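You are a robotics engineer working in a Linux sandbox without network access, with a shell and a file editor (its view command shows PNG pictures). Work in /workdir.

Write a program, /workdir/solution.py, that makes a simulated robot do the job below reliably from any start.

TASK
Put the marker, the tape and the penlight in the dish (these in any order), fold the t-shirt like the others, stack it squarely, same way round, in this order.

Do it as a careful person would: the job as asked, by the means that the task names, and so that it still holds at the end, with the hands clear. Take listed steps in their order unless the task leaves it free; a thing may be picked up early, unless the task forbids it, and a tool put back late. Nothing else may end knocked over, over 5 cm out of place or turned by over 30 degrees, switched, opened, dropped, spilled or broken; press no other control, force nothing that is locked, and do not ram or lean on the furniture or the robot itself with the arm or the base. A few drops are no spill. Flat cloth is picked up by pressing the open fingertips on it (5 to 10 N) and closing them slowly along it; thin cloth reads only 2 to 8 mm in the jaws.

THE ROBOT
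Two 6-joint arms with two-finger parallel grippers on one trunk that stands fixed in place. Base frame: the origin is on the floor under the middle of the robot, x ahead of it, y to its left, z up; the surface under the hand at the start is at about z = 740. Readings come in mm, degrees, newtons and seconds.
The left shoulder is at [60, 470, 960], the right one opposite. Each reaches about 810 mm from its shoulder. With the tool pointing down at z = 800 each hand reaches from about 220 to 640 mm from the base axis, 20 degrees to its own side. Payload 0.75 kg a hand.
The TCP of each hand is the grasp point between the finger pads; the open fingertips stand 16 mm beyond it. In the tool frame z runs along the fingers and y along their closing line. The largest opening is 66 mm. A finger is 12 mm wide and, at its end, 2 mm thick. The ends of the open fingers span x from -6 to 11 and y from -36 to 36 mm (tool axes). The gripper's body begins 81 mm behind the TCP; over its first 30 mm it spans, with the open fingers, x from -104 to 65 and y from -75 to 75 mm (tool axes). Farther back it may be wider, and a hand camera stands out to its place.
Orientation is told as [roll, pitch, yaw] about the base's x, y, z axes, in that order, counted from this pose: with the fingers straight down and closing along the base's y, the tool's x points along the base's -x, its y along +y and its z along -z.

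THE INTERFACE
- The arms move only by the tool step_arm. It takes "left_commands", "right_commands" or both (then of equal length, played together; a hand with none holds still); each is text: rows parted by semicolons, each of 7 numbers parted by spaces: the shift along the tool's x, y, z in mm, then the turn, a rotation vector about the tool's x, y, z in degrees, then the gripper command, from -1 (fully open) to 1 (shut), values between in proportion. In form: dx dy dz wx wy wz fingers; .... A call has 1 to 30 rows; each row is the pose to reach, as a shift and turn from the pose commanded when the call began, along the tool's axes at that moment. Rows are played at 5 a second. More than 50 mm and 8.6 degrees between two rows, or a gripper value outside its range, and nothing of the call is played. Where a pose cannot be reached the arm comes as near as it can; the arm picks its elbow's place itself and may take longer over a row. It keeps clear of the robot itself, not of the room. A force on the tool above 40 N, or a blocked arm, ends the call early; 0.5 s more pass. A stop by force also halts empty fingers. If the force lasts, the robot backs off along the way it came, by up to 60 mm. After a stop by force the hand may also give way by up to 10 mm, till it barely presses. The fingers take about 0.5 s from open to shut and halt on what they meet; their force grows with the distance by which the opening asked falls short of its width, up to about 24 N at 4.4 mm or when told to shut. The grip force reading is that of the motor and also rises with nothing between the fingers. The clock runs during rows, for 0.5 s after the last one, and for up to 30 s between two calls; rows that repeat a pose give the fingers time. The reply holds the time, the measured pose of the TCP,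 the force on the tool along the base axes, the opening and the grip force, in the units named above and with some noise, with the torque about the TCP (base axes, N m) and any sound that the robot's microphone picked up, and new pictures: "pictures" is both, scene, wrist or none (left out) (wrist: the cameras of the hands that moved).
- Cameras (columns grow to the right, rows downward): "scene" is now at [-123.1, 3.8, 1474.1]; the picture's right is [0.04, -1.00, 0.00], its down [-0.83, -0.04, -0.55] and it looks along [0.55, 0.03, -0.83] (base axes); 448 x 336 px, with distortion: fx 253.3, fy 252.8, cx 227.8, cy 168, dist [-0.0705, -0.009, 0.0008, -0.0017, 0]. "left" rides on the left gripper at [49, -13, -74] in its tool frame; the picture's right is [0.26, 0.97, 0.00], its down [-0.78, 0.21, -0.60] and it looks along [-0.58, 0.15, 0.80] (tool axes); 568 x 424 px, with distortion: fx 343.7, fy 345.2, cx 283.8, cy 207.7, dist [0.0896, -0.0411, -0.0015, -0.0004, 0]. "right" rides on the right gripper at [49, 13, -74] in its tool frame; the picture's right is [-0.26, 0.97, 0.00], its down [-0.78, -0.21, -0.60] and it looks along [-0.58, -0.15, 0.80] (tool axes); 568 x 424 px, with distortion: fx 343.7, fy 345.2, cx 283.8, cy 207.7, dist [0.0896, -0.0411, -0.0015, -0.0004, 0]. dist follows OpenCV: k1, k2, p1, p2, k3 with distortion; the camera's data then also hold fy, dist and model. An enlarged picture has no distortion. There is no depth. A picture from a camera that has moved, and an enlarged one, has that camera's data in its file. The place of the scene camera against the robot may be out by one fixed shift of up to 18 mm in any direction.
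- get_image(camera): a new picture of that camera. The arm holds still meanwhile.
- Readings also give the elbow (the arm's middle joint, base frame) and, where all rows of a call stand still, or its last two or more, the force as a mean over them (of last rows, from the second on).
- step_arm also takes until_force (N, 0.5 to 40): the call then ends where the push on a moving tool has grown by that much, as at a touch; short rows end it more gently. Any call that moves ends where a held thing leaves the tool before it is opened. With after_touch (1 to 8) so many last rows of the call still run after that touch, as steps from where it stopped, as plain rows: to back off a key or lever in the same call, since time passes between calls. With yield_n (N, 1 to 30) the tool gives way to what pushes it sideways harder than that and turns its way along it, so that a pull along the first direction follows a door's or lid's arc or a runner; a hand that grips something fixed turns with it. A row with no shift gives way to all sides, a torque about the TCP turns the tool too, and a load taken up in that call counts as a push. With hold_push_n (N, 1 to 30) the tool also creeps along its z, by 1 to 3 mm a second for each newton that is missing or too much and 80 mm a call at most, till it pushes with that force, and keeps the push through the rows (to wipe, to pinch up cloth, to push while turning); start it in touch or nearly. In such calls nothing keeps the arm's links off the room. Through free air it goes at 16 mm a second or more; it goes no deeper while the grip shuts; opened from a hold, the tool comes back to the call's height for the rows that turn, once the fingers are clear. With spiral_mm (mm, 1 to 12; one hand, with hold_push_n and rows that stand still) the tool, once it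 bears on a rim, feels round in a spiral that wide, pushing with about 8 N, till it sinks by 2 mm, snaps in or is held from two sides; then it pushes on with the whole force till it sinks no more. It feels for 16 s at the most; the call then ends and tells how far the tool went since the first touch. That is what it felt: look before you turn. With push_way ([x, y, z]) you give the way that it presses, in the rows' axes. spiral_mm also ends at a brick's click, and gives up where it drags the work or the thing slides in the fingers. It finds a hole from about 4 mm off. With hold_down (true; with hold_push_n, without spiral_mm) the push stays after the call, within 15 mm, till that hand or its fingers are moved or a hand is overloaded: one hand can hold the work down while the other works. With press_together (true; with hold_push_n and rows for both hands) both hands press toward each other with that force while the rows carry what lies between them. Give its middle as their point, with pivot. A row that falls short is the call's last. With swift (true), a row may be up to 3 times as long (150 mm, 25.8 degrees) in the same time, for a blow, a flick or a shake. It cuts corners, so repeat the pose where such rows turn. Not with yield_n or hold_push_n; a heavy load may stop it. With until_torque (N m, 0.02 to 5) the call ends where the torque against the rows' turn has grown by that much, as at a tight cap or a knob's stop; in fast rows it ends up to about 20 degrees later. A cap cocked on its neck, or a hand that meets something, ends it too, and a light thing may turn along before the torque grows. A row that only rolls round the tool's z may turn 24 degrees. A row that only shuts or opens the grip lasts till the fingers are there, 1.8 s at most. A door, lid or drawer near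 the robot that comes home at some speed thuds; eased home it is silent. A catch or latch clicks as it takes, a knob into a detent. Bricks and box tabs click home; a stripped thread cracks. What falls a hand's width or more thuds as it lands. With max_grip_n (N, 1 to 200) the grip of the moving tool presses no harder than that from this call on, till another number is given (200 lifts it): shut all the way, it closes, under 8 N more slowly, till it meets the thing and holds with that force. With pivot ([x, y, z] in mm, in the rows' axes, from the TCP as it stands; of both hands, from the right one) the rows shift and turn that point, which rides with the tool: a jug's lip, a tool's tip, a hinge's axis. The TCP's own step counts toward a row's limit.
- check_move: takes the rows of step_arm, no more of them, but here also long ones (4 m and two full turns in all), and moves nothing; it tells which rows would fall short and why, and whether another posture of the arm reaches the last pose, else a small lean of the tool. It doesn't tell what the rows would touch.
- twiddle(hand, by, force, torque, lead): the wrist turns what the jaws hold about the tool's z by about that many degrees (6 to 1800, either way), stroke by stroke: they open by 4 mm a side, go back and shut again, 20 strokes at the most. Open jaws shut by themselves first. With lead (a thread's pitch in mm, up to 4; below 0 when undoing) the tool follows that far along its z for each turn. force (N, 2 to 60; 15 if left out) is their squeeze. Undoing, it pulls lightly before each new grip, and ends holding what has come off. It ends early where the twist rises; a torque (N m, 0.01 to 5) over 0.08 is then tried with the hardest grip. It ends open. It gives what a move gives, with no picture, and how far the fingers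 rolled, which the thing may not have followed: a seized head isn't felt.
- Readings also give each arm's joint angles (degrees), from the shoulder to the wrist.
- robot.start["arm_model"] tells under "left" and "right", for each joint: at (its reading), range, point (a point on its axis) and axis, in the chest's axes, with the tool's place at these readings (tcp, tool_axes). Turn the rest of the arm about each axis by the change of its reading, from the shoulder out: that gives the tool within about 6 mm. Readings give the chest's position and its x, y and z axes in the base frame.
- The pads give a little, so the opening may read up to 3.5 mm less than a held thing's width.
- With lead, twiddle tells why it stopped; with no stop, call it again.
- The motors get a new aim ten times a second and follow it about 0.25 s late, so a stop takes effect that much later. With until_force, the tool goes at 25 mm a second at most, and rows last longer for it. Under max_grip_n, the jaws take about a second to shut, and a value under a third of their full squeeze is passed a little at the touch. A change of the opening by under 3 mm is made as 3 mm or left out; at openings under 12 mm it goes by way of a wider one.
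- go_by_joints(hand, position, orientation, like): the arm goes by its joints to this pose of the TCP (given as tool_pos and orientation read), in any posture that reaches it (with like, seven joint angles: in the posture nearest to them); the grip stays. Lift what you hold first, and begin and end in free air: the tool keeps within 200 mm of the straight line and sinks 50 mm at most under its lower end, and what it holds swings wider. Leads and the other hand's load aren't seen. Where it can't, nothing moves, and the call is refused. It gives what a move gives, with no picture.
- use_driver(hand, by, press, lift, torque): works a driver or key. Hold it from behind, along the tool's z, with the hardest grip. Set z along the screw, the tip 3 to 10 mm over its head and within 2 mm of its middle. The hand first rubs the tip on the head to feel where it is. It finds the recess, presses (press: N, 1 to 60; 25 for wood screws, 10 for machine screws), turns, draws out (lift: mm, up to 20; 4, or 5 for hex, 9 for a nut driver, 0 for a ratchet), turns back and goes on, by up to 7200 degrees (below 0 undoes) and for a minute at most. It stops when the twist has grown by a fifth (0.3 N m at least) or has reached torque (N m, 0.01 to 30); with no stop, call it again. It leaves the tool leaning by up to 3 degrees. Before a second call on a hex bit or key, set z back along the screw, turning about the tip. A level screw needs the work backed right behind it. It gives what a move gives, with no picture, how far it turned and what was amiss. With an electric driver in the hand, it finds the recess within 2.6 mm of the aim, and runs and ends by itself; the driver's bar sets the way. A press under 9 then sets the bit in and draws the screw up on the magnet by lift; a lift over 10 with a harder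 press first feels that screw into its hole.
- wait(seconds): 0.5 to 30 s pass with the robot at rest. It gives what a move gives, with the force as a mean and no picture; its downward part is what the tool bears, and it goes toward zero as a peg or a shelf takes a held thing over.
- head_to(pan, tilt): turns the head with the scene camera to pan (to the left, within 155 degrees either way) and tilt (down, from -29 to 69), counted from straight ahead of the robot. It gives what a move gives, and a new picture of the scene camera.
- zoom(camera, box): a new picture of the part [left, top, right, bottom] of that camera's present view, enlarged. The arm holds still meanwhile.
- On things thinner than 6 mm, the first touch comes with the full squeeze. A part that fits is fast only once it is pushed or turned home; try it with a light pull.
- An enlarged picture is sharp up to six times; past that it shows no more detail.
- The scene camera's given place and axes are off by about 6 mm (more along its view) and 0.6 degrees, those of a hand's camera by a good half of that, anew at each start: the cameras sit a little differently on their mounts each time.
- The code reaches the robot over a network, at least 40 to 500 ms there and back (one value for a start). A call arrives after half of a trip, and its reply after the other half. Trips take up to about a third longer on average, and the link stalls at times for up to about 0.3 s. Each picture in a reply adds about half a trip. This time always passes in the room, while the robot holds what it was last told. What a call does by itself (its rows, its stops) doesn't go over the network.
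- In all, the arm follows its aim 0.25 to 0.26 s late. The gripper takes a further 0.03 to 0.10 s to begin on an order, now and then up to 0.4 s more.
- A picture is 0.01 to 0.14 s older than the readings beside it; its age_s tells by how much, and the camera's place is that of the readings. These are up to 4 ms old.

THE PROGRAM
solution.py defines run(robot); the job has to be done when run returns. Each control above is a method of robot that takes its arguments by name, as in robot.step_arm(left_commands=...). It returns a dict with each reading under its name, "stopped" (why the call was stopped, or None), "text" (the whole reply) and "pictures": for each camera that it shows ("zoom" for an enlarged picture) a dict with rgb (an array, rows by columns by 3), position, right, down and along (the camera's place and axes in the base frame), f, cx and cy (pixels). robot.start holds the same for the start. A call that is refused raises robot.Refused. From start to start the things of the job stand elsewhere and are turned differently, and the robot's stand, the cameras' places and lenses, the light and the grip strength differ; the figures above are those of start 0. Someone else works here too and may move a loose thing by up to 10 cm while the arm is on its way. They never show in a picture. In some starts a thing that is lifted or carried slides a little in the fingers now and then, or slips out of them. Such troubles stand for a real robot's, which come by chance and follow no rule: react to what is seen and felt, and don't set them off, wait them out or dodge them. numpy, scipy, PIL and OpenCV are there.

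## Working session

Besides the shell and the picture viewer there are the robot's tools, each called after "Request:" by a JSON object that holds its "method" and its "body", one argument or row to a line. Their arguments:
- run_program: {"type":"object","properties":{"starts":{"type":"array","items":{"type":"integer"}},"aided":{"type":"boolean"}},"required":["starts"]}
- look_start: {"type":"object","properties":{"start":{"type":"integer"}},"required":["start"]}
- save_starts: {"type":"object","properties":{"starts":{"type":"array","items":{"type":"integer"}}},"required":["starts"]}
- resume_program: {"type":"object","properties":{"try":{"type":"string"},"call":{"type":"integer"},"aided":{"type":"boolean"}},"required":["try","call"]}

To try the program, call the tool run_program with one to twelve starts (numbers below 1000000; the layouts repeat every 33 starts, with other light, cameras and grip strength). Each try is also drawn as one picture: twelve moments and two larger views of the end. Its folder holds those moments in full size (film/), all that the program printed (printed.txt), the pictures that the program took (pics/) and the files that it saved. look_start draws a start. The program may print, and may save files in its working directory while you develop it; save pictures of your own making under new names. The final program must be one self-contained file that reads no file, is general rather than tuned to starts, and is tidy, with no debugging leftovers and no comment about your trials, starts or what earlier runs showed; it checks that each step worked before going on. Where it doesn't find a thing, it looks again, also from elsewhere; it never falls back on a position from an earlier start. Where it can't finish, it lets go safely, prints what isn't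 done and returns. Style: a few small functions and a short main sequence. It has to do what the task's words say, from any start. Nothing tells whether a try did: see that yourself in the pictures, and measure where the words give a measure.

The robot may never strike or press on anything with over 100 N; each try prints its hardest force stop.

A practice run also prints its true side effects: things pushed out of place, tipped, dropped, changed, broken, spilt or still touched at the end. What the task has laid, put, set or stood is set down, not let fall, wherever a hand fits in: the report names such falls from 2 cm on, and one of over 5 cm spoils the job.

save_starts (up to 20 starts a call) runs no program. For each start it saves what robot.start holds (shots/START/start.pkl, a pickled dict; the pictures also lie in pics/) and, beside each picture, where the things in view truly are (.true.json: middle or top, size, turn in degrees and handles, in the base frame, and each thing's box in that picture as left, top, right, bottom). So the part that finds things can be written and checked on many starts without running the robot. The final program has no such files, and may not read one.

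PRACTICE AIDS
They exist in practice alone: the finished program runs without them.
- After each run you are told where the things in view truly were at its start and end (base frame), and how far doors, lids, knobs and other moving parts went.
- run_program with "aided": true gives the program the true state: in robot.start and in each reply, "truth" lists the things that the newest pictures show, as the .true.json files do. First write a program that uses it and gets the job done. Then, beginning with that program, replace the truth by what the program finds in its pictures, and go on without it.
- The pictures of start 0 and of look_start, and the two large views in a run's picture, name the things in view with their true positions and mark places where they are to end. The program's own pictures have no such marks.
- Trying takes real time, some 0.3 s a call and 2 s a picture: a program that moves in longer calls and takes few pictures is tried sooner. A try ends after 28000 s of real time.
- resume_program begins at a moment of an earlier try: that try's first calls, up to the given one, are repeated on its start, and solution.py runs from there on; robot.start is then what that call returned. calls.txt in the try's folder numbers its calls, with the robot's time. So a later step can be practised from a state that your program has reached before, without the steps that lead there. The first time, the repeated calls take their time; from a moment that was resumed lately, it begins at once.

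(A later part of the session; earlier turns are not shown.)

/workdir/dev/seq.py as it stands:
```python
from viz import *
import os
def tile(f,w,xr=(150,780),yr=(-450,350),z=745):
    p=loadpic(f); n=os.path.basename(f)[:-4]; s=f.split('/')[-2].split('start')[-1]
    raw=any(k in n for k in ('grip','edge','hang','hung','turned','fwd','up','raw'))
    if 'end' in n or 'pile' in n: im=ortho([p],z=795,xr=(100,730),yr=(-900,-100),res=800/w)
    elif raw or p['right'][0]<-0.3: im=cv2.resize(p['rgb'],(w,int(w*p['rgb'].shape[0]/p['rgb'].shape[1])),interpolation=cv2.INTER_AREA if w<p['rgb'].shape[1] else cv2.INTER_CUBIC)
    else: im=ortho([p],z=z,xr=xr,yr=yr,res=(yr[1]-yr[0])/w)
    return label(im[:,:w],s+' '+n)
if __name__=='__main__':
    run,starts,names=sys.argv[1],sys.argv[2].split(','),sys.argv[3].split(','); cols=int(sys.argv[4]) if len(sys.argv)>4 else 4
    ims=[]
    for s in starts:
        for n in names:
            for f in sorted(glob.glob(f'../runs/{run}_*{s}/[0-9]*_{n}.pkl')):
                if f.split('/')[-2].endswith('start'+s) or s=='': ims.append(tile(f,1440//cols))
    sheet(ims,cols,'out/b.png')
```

View /workdir/dev/out/b.png

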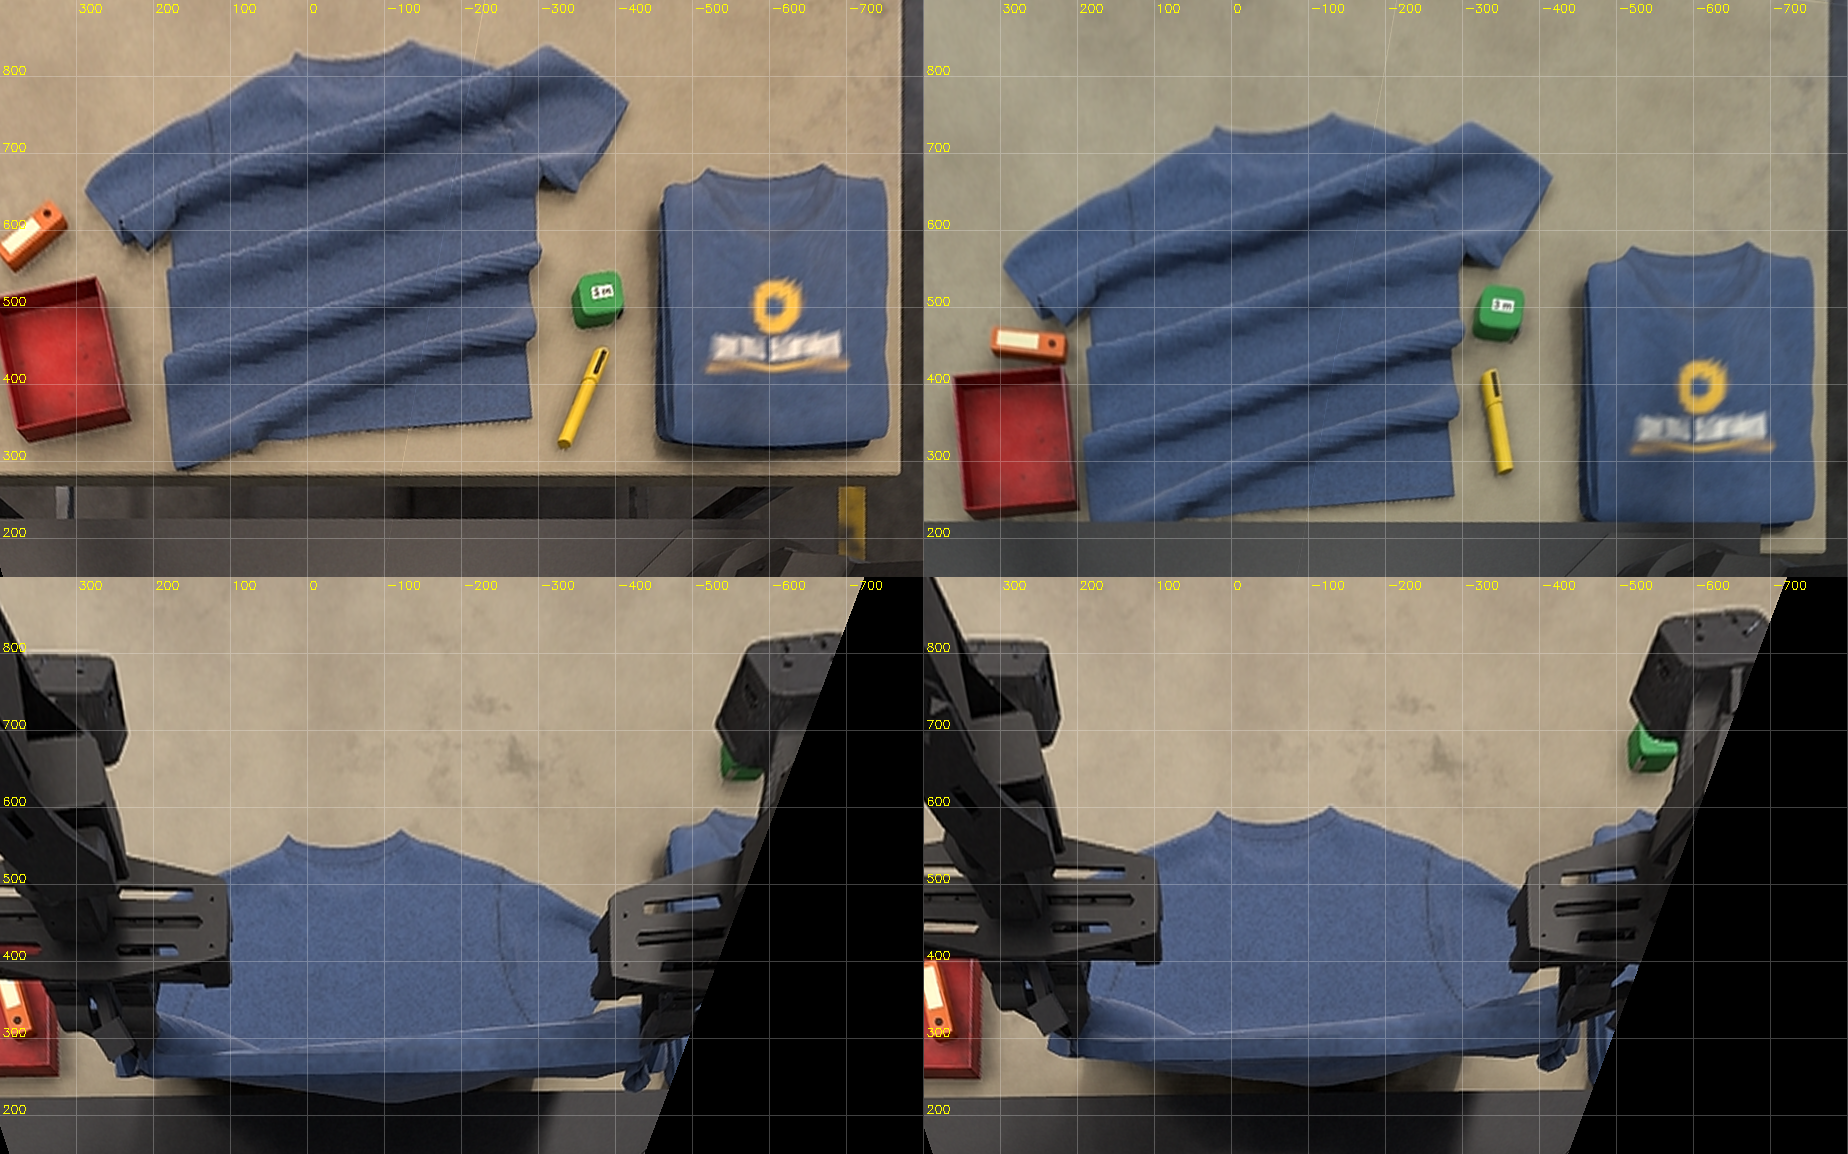

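```bash
cd /workdir; for s in 0 1 8; do cut -c1-210 runs/011_start$s/log.txt | grep -v '^item' | head -40; echo; done; cd dev; python3 seq.py 011 0 half,flap,dragged,end,end2 3
```

```text
init t=3.9 real=9 {'own_corners': [[252.0, -292.0, 742.0], [181.0, 175.0, 750.0], [569.0, 280.0, 747.0], [679.0, -398.0, 744.0]], 'neck': [723.0, -59.0, 742.0], 'top_z': 784.0, 'corners': [[560.0, 289.0, 745.0]
SHORT right [ -5.   4. -22.] ["right joints allow a turn about the tool's z of: [180.0, -160.0]"]
SHORT right [ 8. -1. 23.] ["right joints allow a turn about the tool's z of: [160.0, -180.0]"]
SHORT right [ -4.   1. -20.] ["right joints allow a turn about the tool's z of: [160.0, -180.0]"]
down t=54.8 l p=[212.9, 121.2, 758.0] err=[ 5.3 -4.6  8.3] o=[-0.9, 17.5, 7.9] F=[1.7, 0.1, 9.7] w=35.8 g=0.2 stop=None
down t=54.8 r p=[270.8, -235.3, 759.1] err=[ 9.8 -4.4  9.7] o=[-0.7, 15.6, 8.0] F=[0.9, -0.5, 15.5] w=34.6 g=0.1 stop=None
shut t=56.4 l p=[212.7, 119.9, 758.0] err=[ 5.1 -5.9  7.5] o=[-1.3, 17.6, 8.2] F=[-0.5, 1.0, 7.7] w=3.4 g=12.2 stop=None
shut t=56.4 r p=[269.1, -232.8, 759.0] err=[ 8.1 -1.9  7.4] o=[-0.7, 15.4, 7.8] F=[-0.9, -0.5, 10.8] w=6.4 g=3.8 stop=None
up t=59.4 real=287 {'own_corners': [[96.0, -242.0, 1036.0], [118.0, 128.0, 1025.0], [439.0, 284.0, 747.0], [451.0, -402.0, 745.0]], 'neck': [566.0, -58.0, 742.0], 'top_z': 1075.0, 'corners': [[431.0, 294.0, 745
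up2 t=60.6 real=325 {'own_corners': [[79.0, -239.0, 1037.0], [102.0, 127.0, 1028.0], [438.0, 284.0, 747.0], [451.0, -402.0, 745.0]], 'neck': [566.0, -58.0, 742.0], 'top_z': 1078.0, 'corners': [[430.0, 294.0, 74
over t=64.1 l p=[446.0, 113.9, 809.8] err=[0.  0.7 2.1] o=[-6.1, 29.0, -2.8] F=[-14.4, 10.5, 1.0] w=2.8 g=24.7 stop=None
over t=64.1 r p=[447.6, -240.0, 816.0] err=[ 0.4 -4.   9.3] o=[-1.3, 33.4, -0.7] F=[-10.7, -4.7, 1.4] w=3.6 g=24.1 stop=None
over t=64.1 real=422 {'own_corners': [[400.0, -250.0, 790.0], [428.0, 134.0, 773.0], [438.0, 284.0, 747.0], [451.0, -402.0, 745.0]], 'neck': [566.0, -58.0, 742.0], 'top_z': 819.0, 'corners': [[430.0, 294.0, 745
SHORT left [ -2.  -0. -30.] ['left hand out of reach, approached as far as the arm can: row 2 (row 2: joint 2 at its end (1 is at the shoulder); short by 5.0 mm and 0.0 degrees)', "left joints allow a turn abou
SHORT right [ -4.  -3. -31.] ['left hand out of reach, approached as far as the arm can: row 2 (row 2: joint 2 at its end (1 is at the shoulder); short by 5.0 mm and 0.0 degrees)', "left joints allow a turn abo
half t=70.4 real=479 {'own_corners': [[407.0, -255.0, 750.0], [429.0, 141.0, 759.0], [438.0, 284.0, 747.0], [451.0, -402.0, 745.0]], 'neck': [566.0, -58.0, 742.0], 'top_z': 790.0, 'corners': [[430.0, 294.0, 745
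O [585.99640978 -57.62105929] 1.0856501314559772
off -1.0
down t=75.2 l p=[376.9, 235.3, 758.4] err=[ 2.8 -5.2  8.3] o=[-1.1, -0.9, 1.2] F=[-0.8, -0.2, 17.4] w=36.2 g=0.0 stop=None
shut t=77.0 l p=[378.2, 236.2, 758.1] err=[ 4.1 -4.3  7.2] o=[-1.1, -1.0, 1.4] F=[-0.2, -0.7, 11.6] w=3.0 g=24.2 stop=None
laid t=80.9 l p=[382.0, -71.1, 783.8] err=[3.2 1.  3. ] o=[-12.4, -7.1, 2.0] F=[1.9, -3.1, 2.5] w=2.8 g=23.4 stop=None
flap t=87.0 real=727 {'own_corners': [[407.0, -253.0, 751.0], [435.0, 11.0, 777.0], [429.0, -19.0, 786.0], [450.0, -401.0, 745.0]], 'neck': [564.0, -53.0, 742.0], 'top_z': 795.0, 'corners': [[549.0, 68.0, 743.0
down t=91.0 r p=[390.6, -359.8, 758.4] err=[12.8  3.7 17.9] o=[1.3, -2.6, 0.7] F=[-0.9, -0.7, 18.3] w=36.4 g=0.2 stop=None
shut t=92.2 r p=[388.3, -359.8, 758.6] err=[10.5  3.7 10.1] o=[1.3, -2.0, 0.7] F=[5.9, 1.9, 2.6] w=2.8 g=23.8 stop=None
rawdrag t=95.4 real=879 {'own_corners': [[395.0, -479.0, 790.0], [424.0, -227.0, 776.0], [418.0, -257.0, 785.0], [374.0, -538.0, 780.0]], 'neck': [550.0, -295.0, 742.0], 'top_z': 828.0, 'corners': [[539.0, -172
dragged t=100.1 real=960 {'own_corners': [[395.0, -484.0, 789.0], [423.0, -236.0, 777.0], [417.0, -266.0, 786.0], [374.0, -547.0, 780.0]], 'neck': [549.0, -303.0, 742.0], 'top_z': 827.0, 'corners': [[534.0, -17
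down t=105.4 r p=[377.9, -195.2, 763.6] err=[10.1  2.6 15.9] o=[-19.0, -1.7, -0.2] F=[-0.1, -0.1, 7.9] w=49.6 g=0.0 stop=None
shut t=106.4 r p=[375.2, -197.6, 762.9] err=[7.4 0.2 7.2] o=[-19.6, -1.3, -0.2] F=[2.8, 1.8, 0.8] w=12.8 g=5.5 stop=None
end t=118.9 real=1309 {'own_corners': [[391.0, -510.0, 789.0], [426.0, -675.0, 786.0], [414.0, -558.0, 801.0], [374.0, -548.0, 780.0]], 'neck': [479.0, -551.0, 784.0], 'top_z': 836.0, 'corners': [[223.0, -447.0
down t=124.5 r p=[263.4, -678.2, 804.1] err=[8.2 1.7 3.5] o=[0.9, -2.3, -0.3] F=[0.9, 1.0, 10.0] w=30.6 g=2.3 stop=None
shut t=126.0 r p=[264.3, -678.2, 803.2] err=[9.1 1.7 6.6] o=[0.9, -2.6, -0.3] F=[-1.2, 1.6, 22.6] w=7.6 g=16.2 stop=None
down t=138.9 r p=[488.9, -676.2, 802.0] err=[5.4 4.  6.4] o=[1.6, -1.4, 0.0] F=[0.3, 0.4, 3.2] w=28.2 g=0.0 stop=None
shut t=140.4 r p=[488.7, -676.4, 800.6] err=[5.2 3.8 6.1] o=[1.6, -1.5, -0.1] F=[2.2, -0.5, 3.8] w=3.6 g=23.9 stop=None
end2 t=149.1 real=1901 {'own_corners': [[389.0, -511.0, 789.0], [420.0, -679.0, 788.0], [413.0, -559.0, 800.0], [374.0, -548.0, 780.0]], 'neck': [507.0, -587.0, 781.0], 'top_z': 833.0, 'corners': [[522.0, -452.

init t=4.2 real=10 {'own_corners': [[252.0, -292.0, 742.0], [181.0, 175.0, 750.0], [569.0, 280.0, 747.0], [679.0, -398.0, 744.0]], 'neck': [723.0, -59.0, 742.0], 'top_z': 784.0, 'corners': [[560.0, 289.0, 745.0
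SHORT right [ -5.   5. -23.] ["right joints allow a turn about the tool's z of: [180.0, -160.0]"]
STOP 25.6 stopped in row 3 (right hand): the held thing left the tool; the commanded pose is now the measured one
SHORT right [-29.  24.  -8.] ['right hand out of reach, approached as far as the arm can: row 10 (row 10: joint 2 at its end (1 is at the shoulder); short by 34.0 mm and 0.0 degrees)', "right joints allow a tur
down t=54.7 l p=[215.6, 119.4, 759.2] err=[ 6.  -5.1  8.3] o=[-0.8, 17.4, 7.9] F=[1.1, 0.4, 13.3] w=36.2 g=0.7 stop=None
down t=54.7 r p=[267.6, -234.8, 757.4] err=[ 6.8 -5.6  4.8] o=[-0.6, 16.2, 8.0] F=[0.1, -1.6, 14.4] w=36.2 g=1.0 stop=None
shut t=56.4 l p=[215.6, 118.6, 758.7] err=[ 6.  -5.9  7. ] o=[-1.1, 17.5, 7.9] F=[1.4, -0.9, 9.6] w=1.9 g=29.7 stop=None
shut t=56.4 r p=[267.7, -233.4, 757.4] err=[ 6.9 -4.2  7.5] o=[-0.1, 16.2, 7.8] F=[-3.2, -3.7, 20.6] w=7.0 g=5.7 stop=None
up t=59.6 real=318 {'own_corners': [[71.0, -241.0, 1046.0], [100.0, 74.0, 1025.0], [451.0, 258.0, 748.0], [442.0, -427.0, 746.0]], 'neck': [574.0, -88.0, 742.0], 'top_z': 1071.0, 'corners': [[434.0, 277.0, 742.
up2 t=61.1 real=362 {'own_corners': [[46.0, -235.0, 1050.0], [76.0, 79.0, 1018.0], [448.0, 258.0, 748.0], [438.0, -426.0, 746.0]], 'neck': [571.0, -88.0, 742.0], 'top_z': 1075.0, 'corners': [[431.0, 277.0, 742.
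over t=65.2 l p=[453.2, 110.8, 779.0] err=[ 1.5 -2.7  4.1] o=[-7.5, 27.2, -3.6] F=[-14.7, 11.1, 1.4] w=1.9 g=29.3 stop=None
over t=65.2 r p=[453.1, -240.6, 777.6] err=[-0.1 -4.6  3.9] o=[-1.0, 33.7, -0.2] F=[-11.5, -4.2, 2.3] w=2.4 g=32.8 stop=None
over t=65.2 real=494 {'own_corners': [[401.0, -256.0, 770.0], [433.0, 80.0, 762.0], [448.0, 258.0, 748.0], [435.0, -425.0, 745.0]], 'neck': [570.0, -88.0, 742.0], 'top_z': 791.0, 'corners': [[440.0, 268.0, 745.
press t=67.0 l p=[453.7, 109.3, 761.3] err=[ 2.  -4.2  8.4] o=[-8.0, 27.4, -3.9] F=[-13.3, 9.6, 7.2] w=1.9 g=29.2 stop=None
press t=67.0 r p=[454.3, -239.6, 763.7] err=[ 1.1 -3.6 11.7] o=[-0.7, 33.9, 0.0] F=[-8.7, -4.7, 12.1] w=2.4 g=32.6 stop=None
half t=73.2 real=650 {'own_corners': [[409.0, -278.0, 767.0], [427.0, 92.0, 759.0], [442.0, 270.0, 747.0], [435.0, -424.0, 745.0]], 'neck': [570.0, -82.0, 742.0], 'top_z': 787.0, 'corners': [[433.0, 280.0, 745.
O [589.99898271 -82.20171885] -0.5778917236927091
off -17.0
down t=78.1 l p=[390.5, 216.6, 758.9] err=[ 6.3 -7.5  9.3] o=[-1.1, -1.0, -0.7] F=[-0.6, -0.6, 12.9] w=36.2 g=0.8 stop=None
shut t=79.3 l p=[391.1, 217.5, 758.3] err=[ 6.9 -6.6  6.9] o=[-1.1, -1.0, -0.5] F=[1.8, -1.6, 7.3] w=2.7 g=6.7 stop=None
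laid t=83.2 l p=[384.4, -88.3, 780.8] err=[2.6 1.2 0.3] o=[-15.8, -9.3, 0.7] F=[-8.0, 14.1, 3.1] w=2.7 g=6.9 stop=None
press t=84.6 l p=[384.8, -91.5, 767.0] err=[ 3.  -2.   5.7] o=[-16.5, -9.7, 0.8] F=[-2.9, 5.7, 5.2] w=2.7 g=6.4 stop=None
flap t=91.0 real=961 {'own_corners': [[409.0, -266.0, 766.0], [429.0, 16.0, 766.0], [375.0, -47.0, 789.0], [434.0, -415.0, 745.0]], 'neck': [571.0, -72.0, 742.0], 'top_z': 806.0, 'corners': [[560.0, 49.0, 743.0
down t=95.2 r p=[385.7, -380.6, 758.3] err=[ 8.7 -5.1 11. ] o=[0.2, -2.0, -0.8] F=[-1.8, -0.7, 20.0] w=35.6 g=0.8 stop=None
shut t=96.9 r p=[386.1, -380.7, 758.3] err=[ 9.1 -5.2  7.5] o=[0.0, -2.1, -0.7] F=[0.3, -1.3, 8.8] w=4.3 g=3.7 stop=None
rawdrag t=100.1 real=1132 {'own_corners': [[389.0, -470.0, 810.0], [428.0, -195.0, 766.0], [370.0, -253.0, 789.0], [369.0, -565.0, 780.0]], 'neck': [557.0, -301.0, 742.0], 'top_z': 818.0, 'corners': [[224.0, -1
press t=102.8 r p=[364.5, -599.4, 799.5] err=[ 5.  -2.5  7.3] o=[0.1, -1.6, -0.1] F=[-2.0, 1.6, 12.3] w=2.7 g=33.0 stop=None
dragged t=106.9 real=1268 {'own_corners': [[390.0, -471.0, 810.0], [427.0, -200.0, 766.0], [369.0, -258.0, 790.0], [373.0, -559.0, 780.0]], 'neck': [557.0, -304.0, 742.0], 'top_z': 819.0, 'corners': [[223.0, -1
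down t=112.9 r p=[377.0, -185.6, 764.4] err=[ 3.  -9.8  4.6] o=[-21.1, -0.7, 0.9] F=[-4.4, -3.4, 14.3] w=48.6 g=0.0 stop=None
shut t=114.6 r p=[379.2, -182.5, 764.6] err=[ 5.2 -6.7  7.7] o=[-20.8, -1.7, 0.5] F=[-1.7, -2.0, 13.0] w=9.7 g=31.6 stop=None
press t=121.3 r p=[380.5, -713.7, 806.7] err=[ 5.  -1.2  9.5] o=[20.3, -1.5, 0.3] F=[-4.8, 4.2, 12.5] w=8.6 g=27.7 stop=None
end t=129.2 real=1711 {'own_corners': [[399.0, -510.0, 795.0], [435.0, -698.0, 804.0], [394.0, -568.0, 798.0], [373.0, -559.0, 780.0]], 'neck': [529.0, -548.0, 781.0], 'top_z': 831.0, 'corners': [[530.0, -446.0
down t=134.9 r p=[261.4, -676.7, 801.1] err=[ 7.4 -3.7  3.3] o=[-0.2, -1.6, 0.5] F=[1.0, -1.5, 4.8] w=30.0 g=0.0 stop=None
shut t=136.1 r p=[261.9, -676.4, 798.0] err=[ 7.9 -3.4  4.2] o=[-0.1, -1.7, 0.6] F=[-2.3, 5.2, 16.3] w=2.7 g=8.3 stop=None
press t=139.0 r p=[242.3, -702.0, 806.4] err=[ 3.8 -1.   0.2] o=[0.5, -1.2, 0.2] F=[-1.3, 2.7, 3.4] w=1.9 g=5.3 stop=None
down t=145.6 r p=[486.6, -677.1, 803.3] err=[ 5.2 -1.6  9.7] o=[0.1, -1.6, 0.1] F=[2.5, -0.8, 5.6] w=29.7 g=0.1 stop=None
shut t=146.8 r p=[484.8, -677.3, 803.1] err=[ 3.4 -1.8  7.3] o=[0.2, -1.1, 0.1] F=[-6.2, 3.4, 3.0] w=3.0 g=8.6 stop=None
press t=149.9 r p=[505.6, -701.9, 803.1] err=[ 2.1 -0.9  5.9] o=[0.4, -0.7, 0.1] F=[-4.4, 3.2, 3.3] w=3.0 g=8.2 stop=None
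end2 t=157.4 real=2245 {'own_corners': [[399.0, -510.0, 793.0], [436.0, -700.0, 796.0], [394.0, -568.0, 797.0], [373.0, -559.0, 780.0]], 'neck': [545.0, -573.0, 781.0], 'top_z': 826.0, 'corners': [[526.0, -443.

init t=3.9 real=7 {'own_corners': [[252.0, -292.0, 742.0], [181.0, 175.0, 750.0], [569.0, 280.0, 747.0], [679.0, -398.0, 744.0]], 'neck': [723.0, -59.0, 742.0], 'top_z': 784.0, 'corners': [[560.0, 289.0, 745.0]
SHORT right [ -2.   4. -18.] ["right joints allow a turn about the tool's z of: [180.0, -160.0]"]
SHORT right [ 4. -1. 21.] ["right joints allow a turn about the tool's z of: [160.0, -180.0]"]
SHORT right [ -4.   1. -22.] ["right joints allow a turn about the tool's z of: [160.0, -180.0]"]
down t=53.8 l p=[213.0, 121.7, 756.7] err=[ 4.4 -3.4  7.1] o=[-0.9, 17.3, 7.7] F=[0.4, 0.1, 8.0] w=23.6 g=0.1 stop=None
down t=53.8 r p=[270.6, -234.1, 758.0] err=[10.9 -4.6  8.4] o=[-1.2, 15.8, 7.7] F=[2.2, -0.9, 13.5] w=23.4 g=0.2 stop=None
shut t=59.7 l p=[212.8, 122.2, 755.6] err=[ 4.2 -2.9  6.4] o=[-0.8, 17.4, 7.9] F=[-1.5, 1.8, 7.7] w=0.0 g=26.0 stop=None
shut t=59.7 r p=[269.9, -233.1, 758.2] err=[10.2 -3.6  7.7] o=[-1.0, 15.8, 7.7] F=[0.3, -1.0, 11.2] w=4.9 g=4.6 stop=None
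up t=62.7 real=337 {'own_corners': [[98.0, -242.0, 1046.0], [180.0, -164.0, 646.0], [500.0, 232.0, 747.0], [479.0, -441.0, 753.0]], 'neck': [624.0, -121.0, 742.0], 'top_z': 1073.0, 'corners': [[481.0, 250.0, 74
up2 t=64.8 real=421 {'own_corners': [[24.0, -239.0, 1047.0], [174.0, -207.0, 663.0], [479.0, 216.0, 748.0], [406.0, -439.0, 758.0]], 'neck': [571.0, -145.0, 742.0], 'top_z': 1074.0, 'corners': [[462.0, 235.0, 7
over t=68.5 l p=[434.4, 116.3, 846.2] err=[-1.8  3.4 -1.2] o=[-4.4, 30.9, -2.0] F=[-13.0, 10.1, 1.3] w=0.0 g=25.8 stop=None
over t=68.5 r p=[438.4, -242.7, 853.5] err=[ 1.3 -6.7  6.8] o=[-1.7, 33.2, -0.9] F=[-9.7, -4.9, -0.1] w=2.1 g=33.5 stop=None
over t=68.5 real=550 {'own_corners': [[395.0, -248.0, 843.0], [175.0, -184.0, 625.0], [479.0, 216.0, 747.0], [406.0, -439.0, 758.0]], 'neck': [571.0, -145.0, 742.0], 'top_z': 846.0, 'corners': [[462.0, 235.0, 7
SHORT left [ -4.   1. -47.] ['left hand out of reach, approached as far as the arm can: row 2 (row 2: the arm is stretched; short by 19.0 mm and 0.0 degrees)', "left joints allow a turn about the tool's z of: [
SHORT right [ -3.  -4. -29.] ['left hand out of reach, approached as far as the arm can: row 2 (row 2: the arm is stretched; short by 19.0 mm and 0.0 degrees)', "left joints allow a turn about the tool's z of: 
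half t=74.8 real=605 {'own_corners': [[413.0, -309.0, 753.0], [176.0, -184.0, 625.0], [479.0, 216.0, 747.0], [406.0, -439.0, 758.0]], 'neck': [571.0, -145.0, 742.0], 'top_z': 793.0, 'corners': [[462.0, 235.0, 7
O [ 590.87693342 -147.21529182] -6.359392743687456
off -16.5
down t=79.5 l p=[422.9, 170.5, 757.8] err=[ 4.1 -5.2 10.1] o=[-0.8, -1.2, -6.2] F=[0.2, -0.2, 11.4] w=23.9 g=0.1 stop=None
shut t=81.1 l p=[423.1, 170.0, 757.9] err=[ 4.3 -5.7  7.6] o=[-0.9, -1.2, -6.2] F=[1.9, -1.2, 9.3] w=1.3 g=33.0 stop=None
laid t=84.9 l p=[386.4, -132.0, 785.9] err=[ 5.4 -1.3  6.6] o=[-27.2, -18.1, -1.9] F=[1.2, -6.0, 1.3] w=1.1 g=33.4 stop=None
flap t=90.5 real=999 {'own_corners': [[413.0, -310.0, 753.0], [179.0, -182.0, 625.0], [401.0, -78.0, 775.0], [406.0, -439.0, 758.0]], 'neck': [571.0, -144.0, 742.0], 'top_z': 793.0, 'corners': [[201.0, -11.0, 7
down t=94.7 r p=[356.3, -421.0, 758.4] err=[10.8  6.4 14. ] o=[1.3, -1.7, -6.3] F=[-2.4, 0.2, 24.4] w=23.2 g=0.0 stop=None
shut t=95.7 r p=[356.0, -421.5, 758.9] err=[10.5  5.9  8. ] o=[1.3, -1.7, -6.4] F=[3.7, 0.3, 5.3] w=2.1 g=4.7 stop=None
rawdrag t=98.2 real=1113 {'own_corners': [[393.0, -430.0, 771.0], [180.0, -292.0, 613.0], [386.0, -191.0, 774.0], [335.0, -489.0, 787.0]], 'neck': [552.0, -265.0, 742.0], 'top_z': 804.0, 'corners': [[458.0, -72
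dragged t=103.4 real=1186 {'own_corners': [[384.0, -454.0, 786.0], [180.0, -326.0, 605.0], [379.0, -229.0, 774.0], [326.0, -516.0, 786.0]], 'neck': [545.0, -304.0, 742.0], 'top_z': 801.0, 'corners': [[452.0, -1
down t=109.4 r p=[378.8, -141.3, 764.4] err=[ 8.2  6.6 15.9] o=[-19.2, -1.3, 0.3] F=[2.3, 4.6, 12.0] w=49.4 g=0.0 stop=None
shut t=111.0 r p=[377.1, -144.5, 763.4] err=[6.5 3.4 6.9] o=[-19.9, -1.0, -0.2] F=[-0.8, 0.1, 0.2] w=5.5 g=19.8 stop=None
end t=123.6 real=1592 {'own_corners': [[385.0, -454.0, 781.0], [237.0, -306.0, 748.0], [364.0, -651.0, 780.0], [326.0, -514.0, 785.0]], 'neck': [492.0, -494.0, 781.0], 'top_z': 825.0, 'corners': [[237.0, -306.0
down t=128.8 r p=[260.2, -678.3, 800.6] err=[5.9 4.8 1.9] o=[1.0, -1.3, 0.1] F=[0.3, -1.0, 4.2] w=31.4 g=0.1 stop=None
shut t=129.8 r p=[260.9, -678.4, 796.2] err=[6.6 4.7 1.5] o=[1.3, -1.8, 0.1] F=[1.7, -1.2, 3.9] w=0.0 g=22.8 stop=None
down t=137.6 r p=[487.1, -674.3, 801.0] err=[5.3 6.7 6.7] o=[1.3, -1.1, -0.1] F=[0.0, 0.2, 3.9] w=31.0 g=0.0 stop=None
shut t=138.9 r p=[486.2, -673.9, 798.6] err=[4.4 7.1 5.1] o=[1.4, -0.9, -0.1] F=[-2.4, 2.4, 3.0] w=0.0 g=25.7 stop=None
end2 t=147.6 real=2243 {'own_corners': [[385.0, -454.0, 781.0], [237.0, -306.0, 748.0], [364.0, -650.0, 780.0], [326.0, -514.0, 785.0]], 'neck': [492.0, -494.0, 781.0], 'top_z': 825.0, 'corners': [[237.0, -306.
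```

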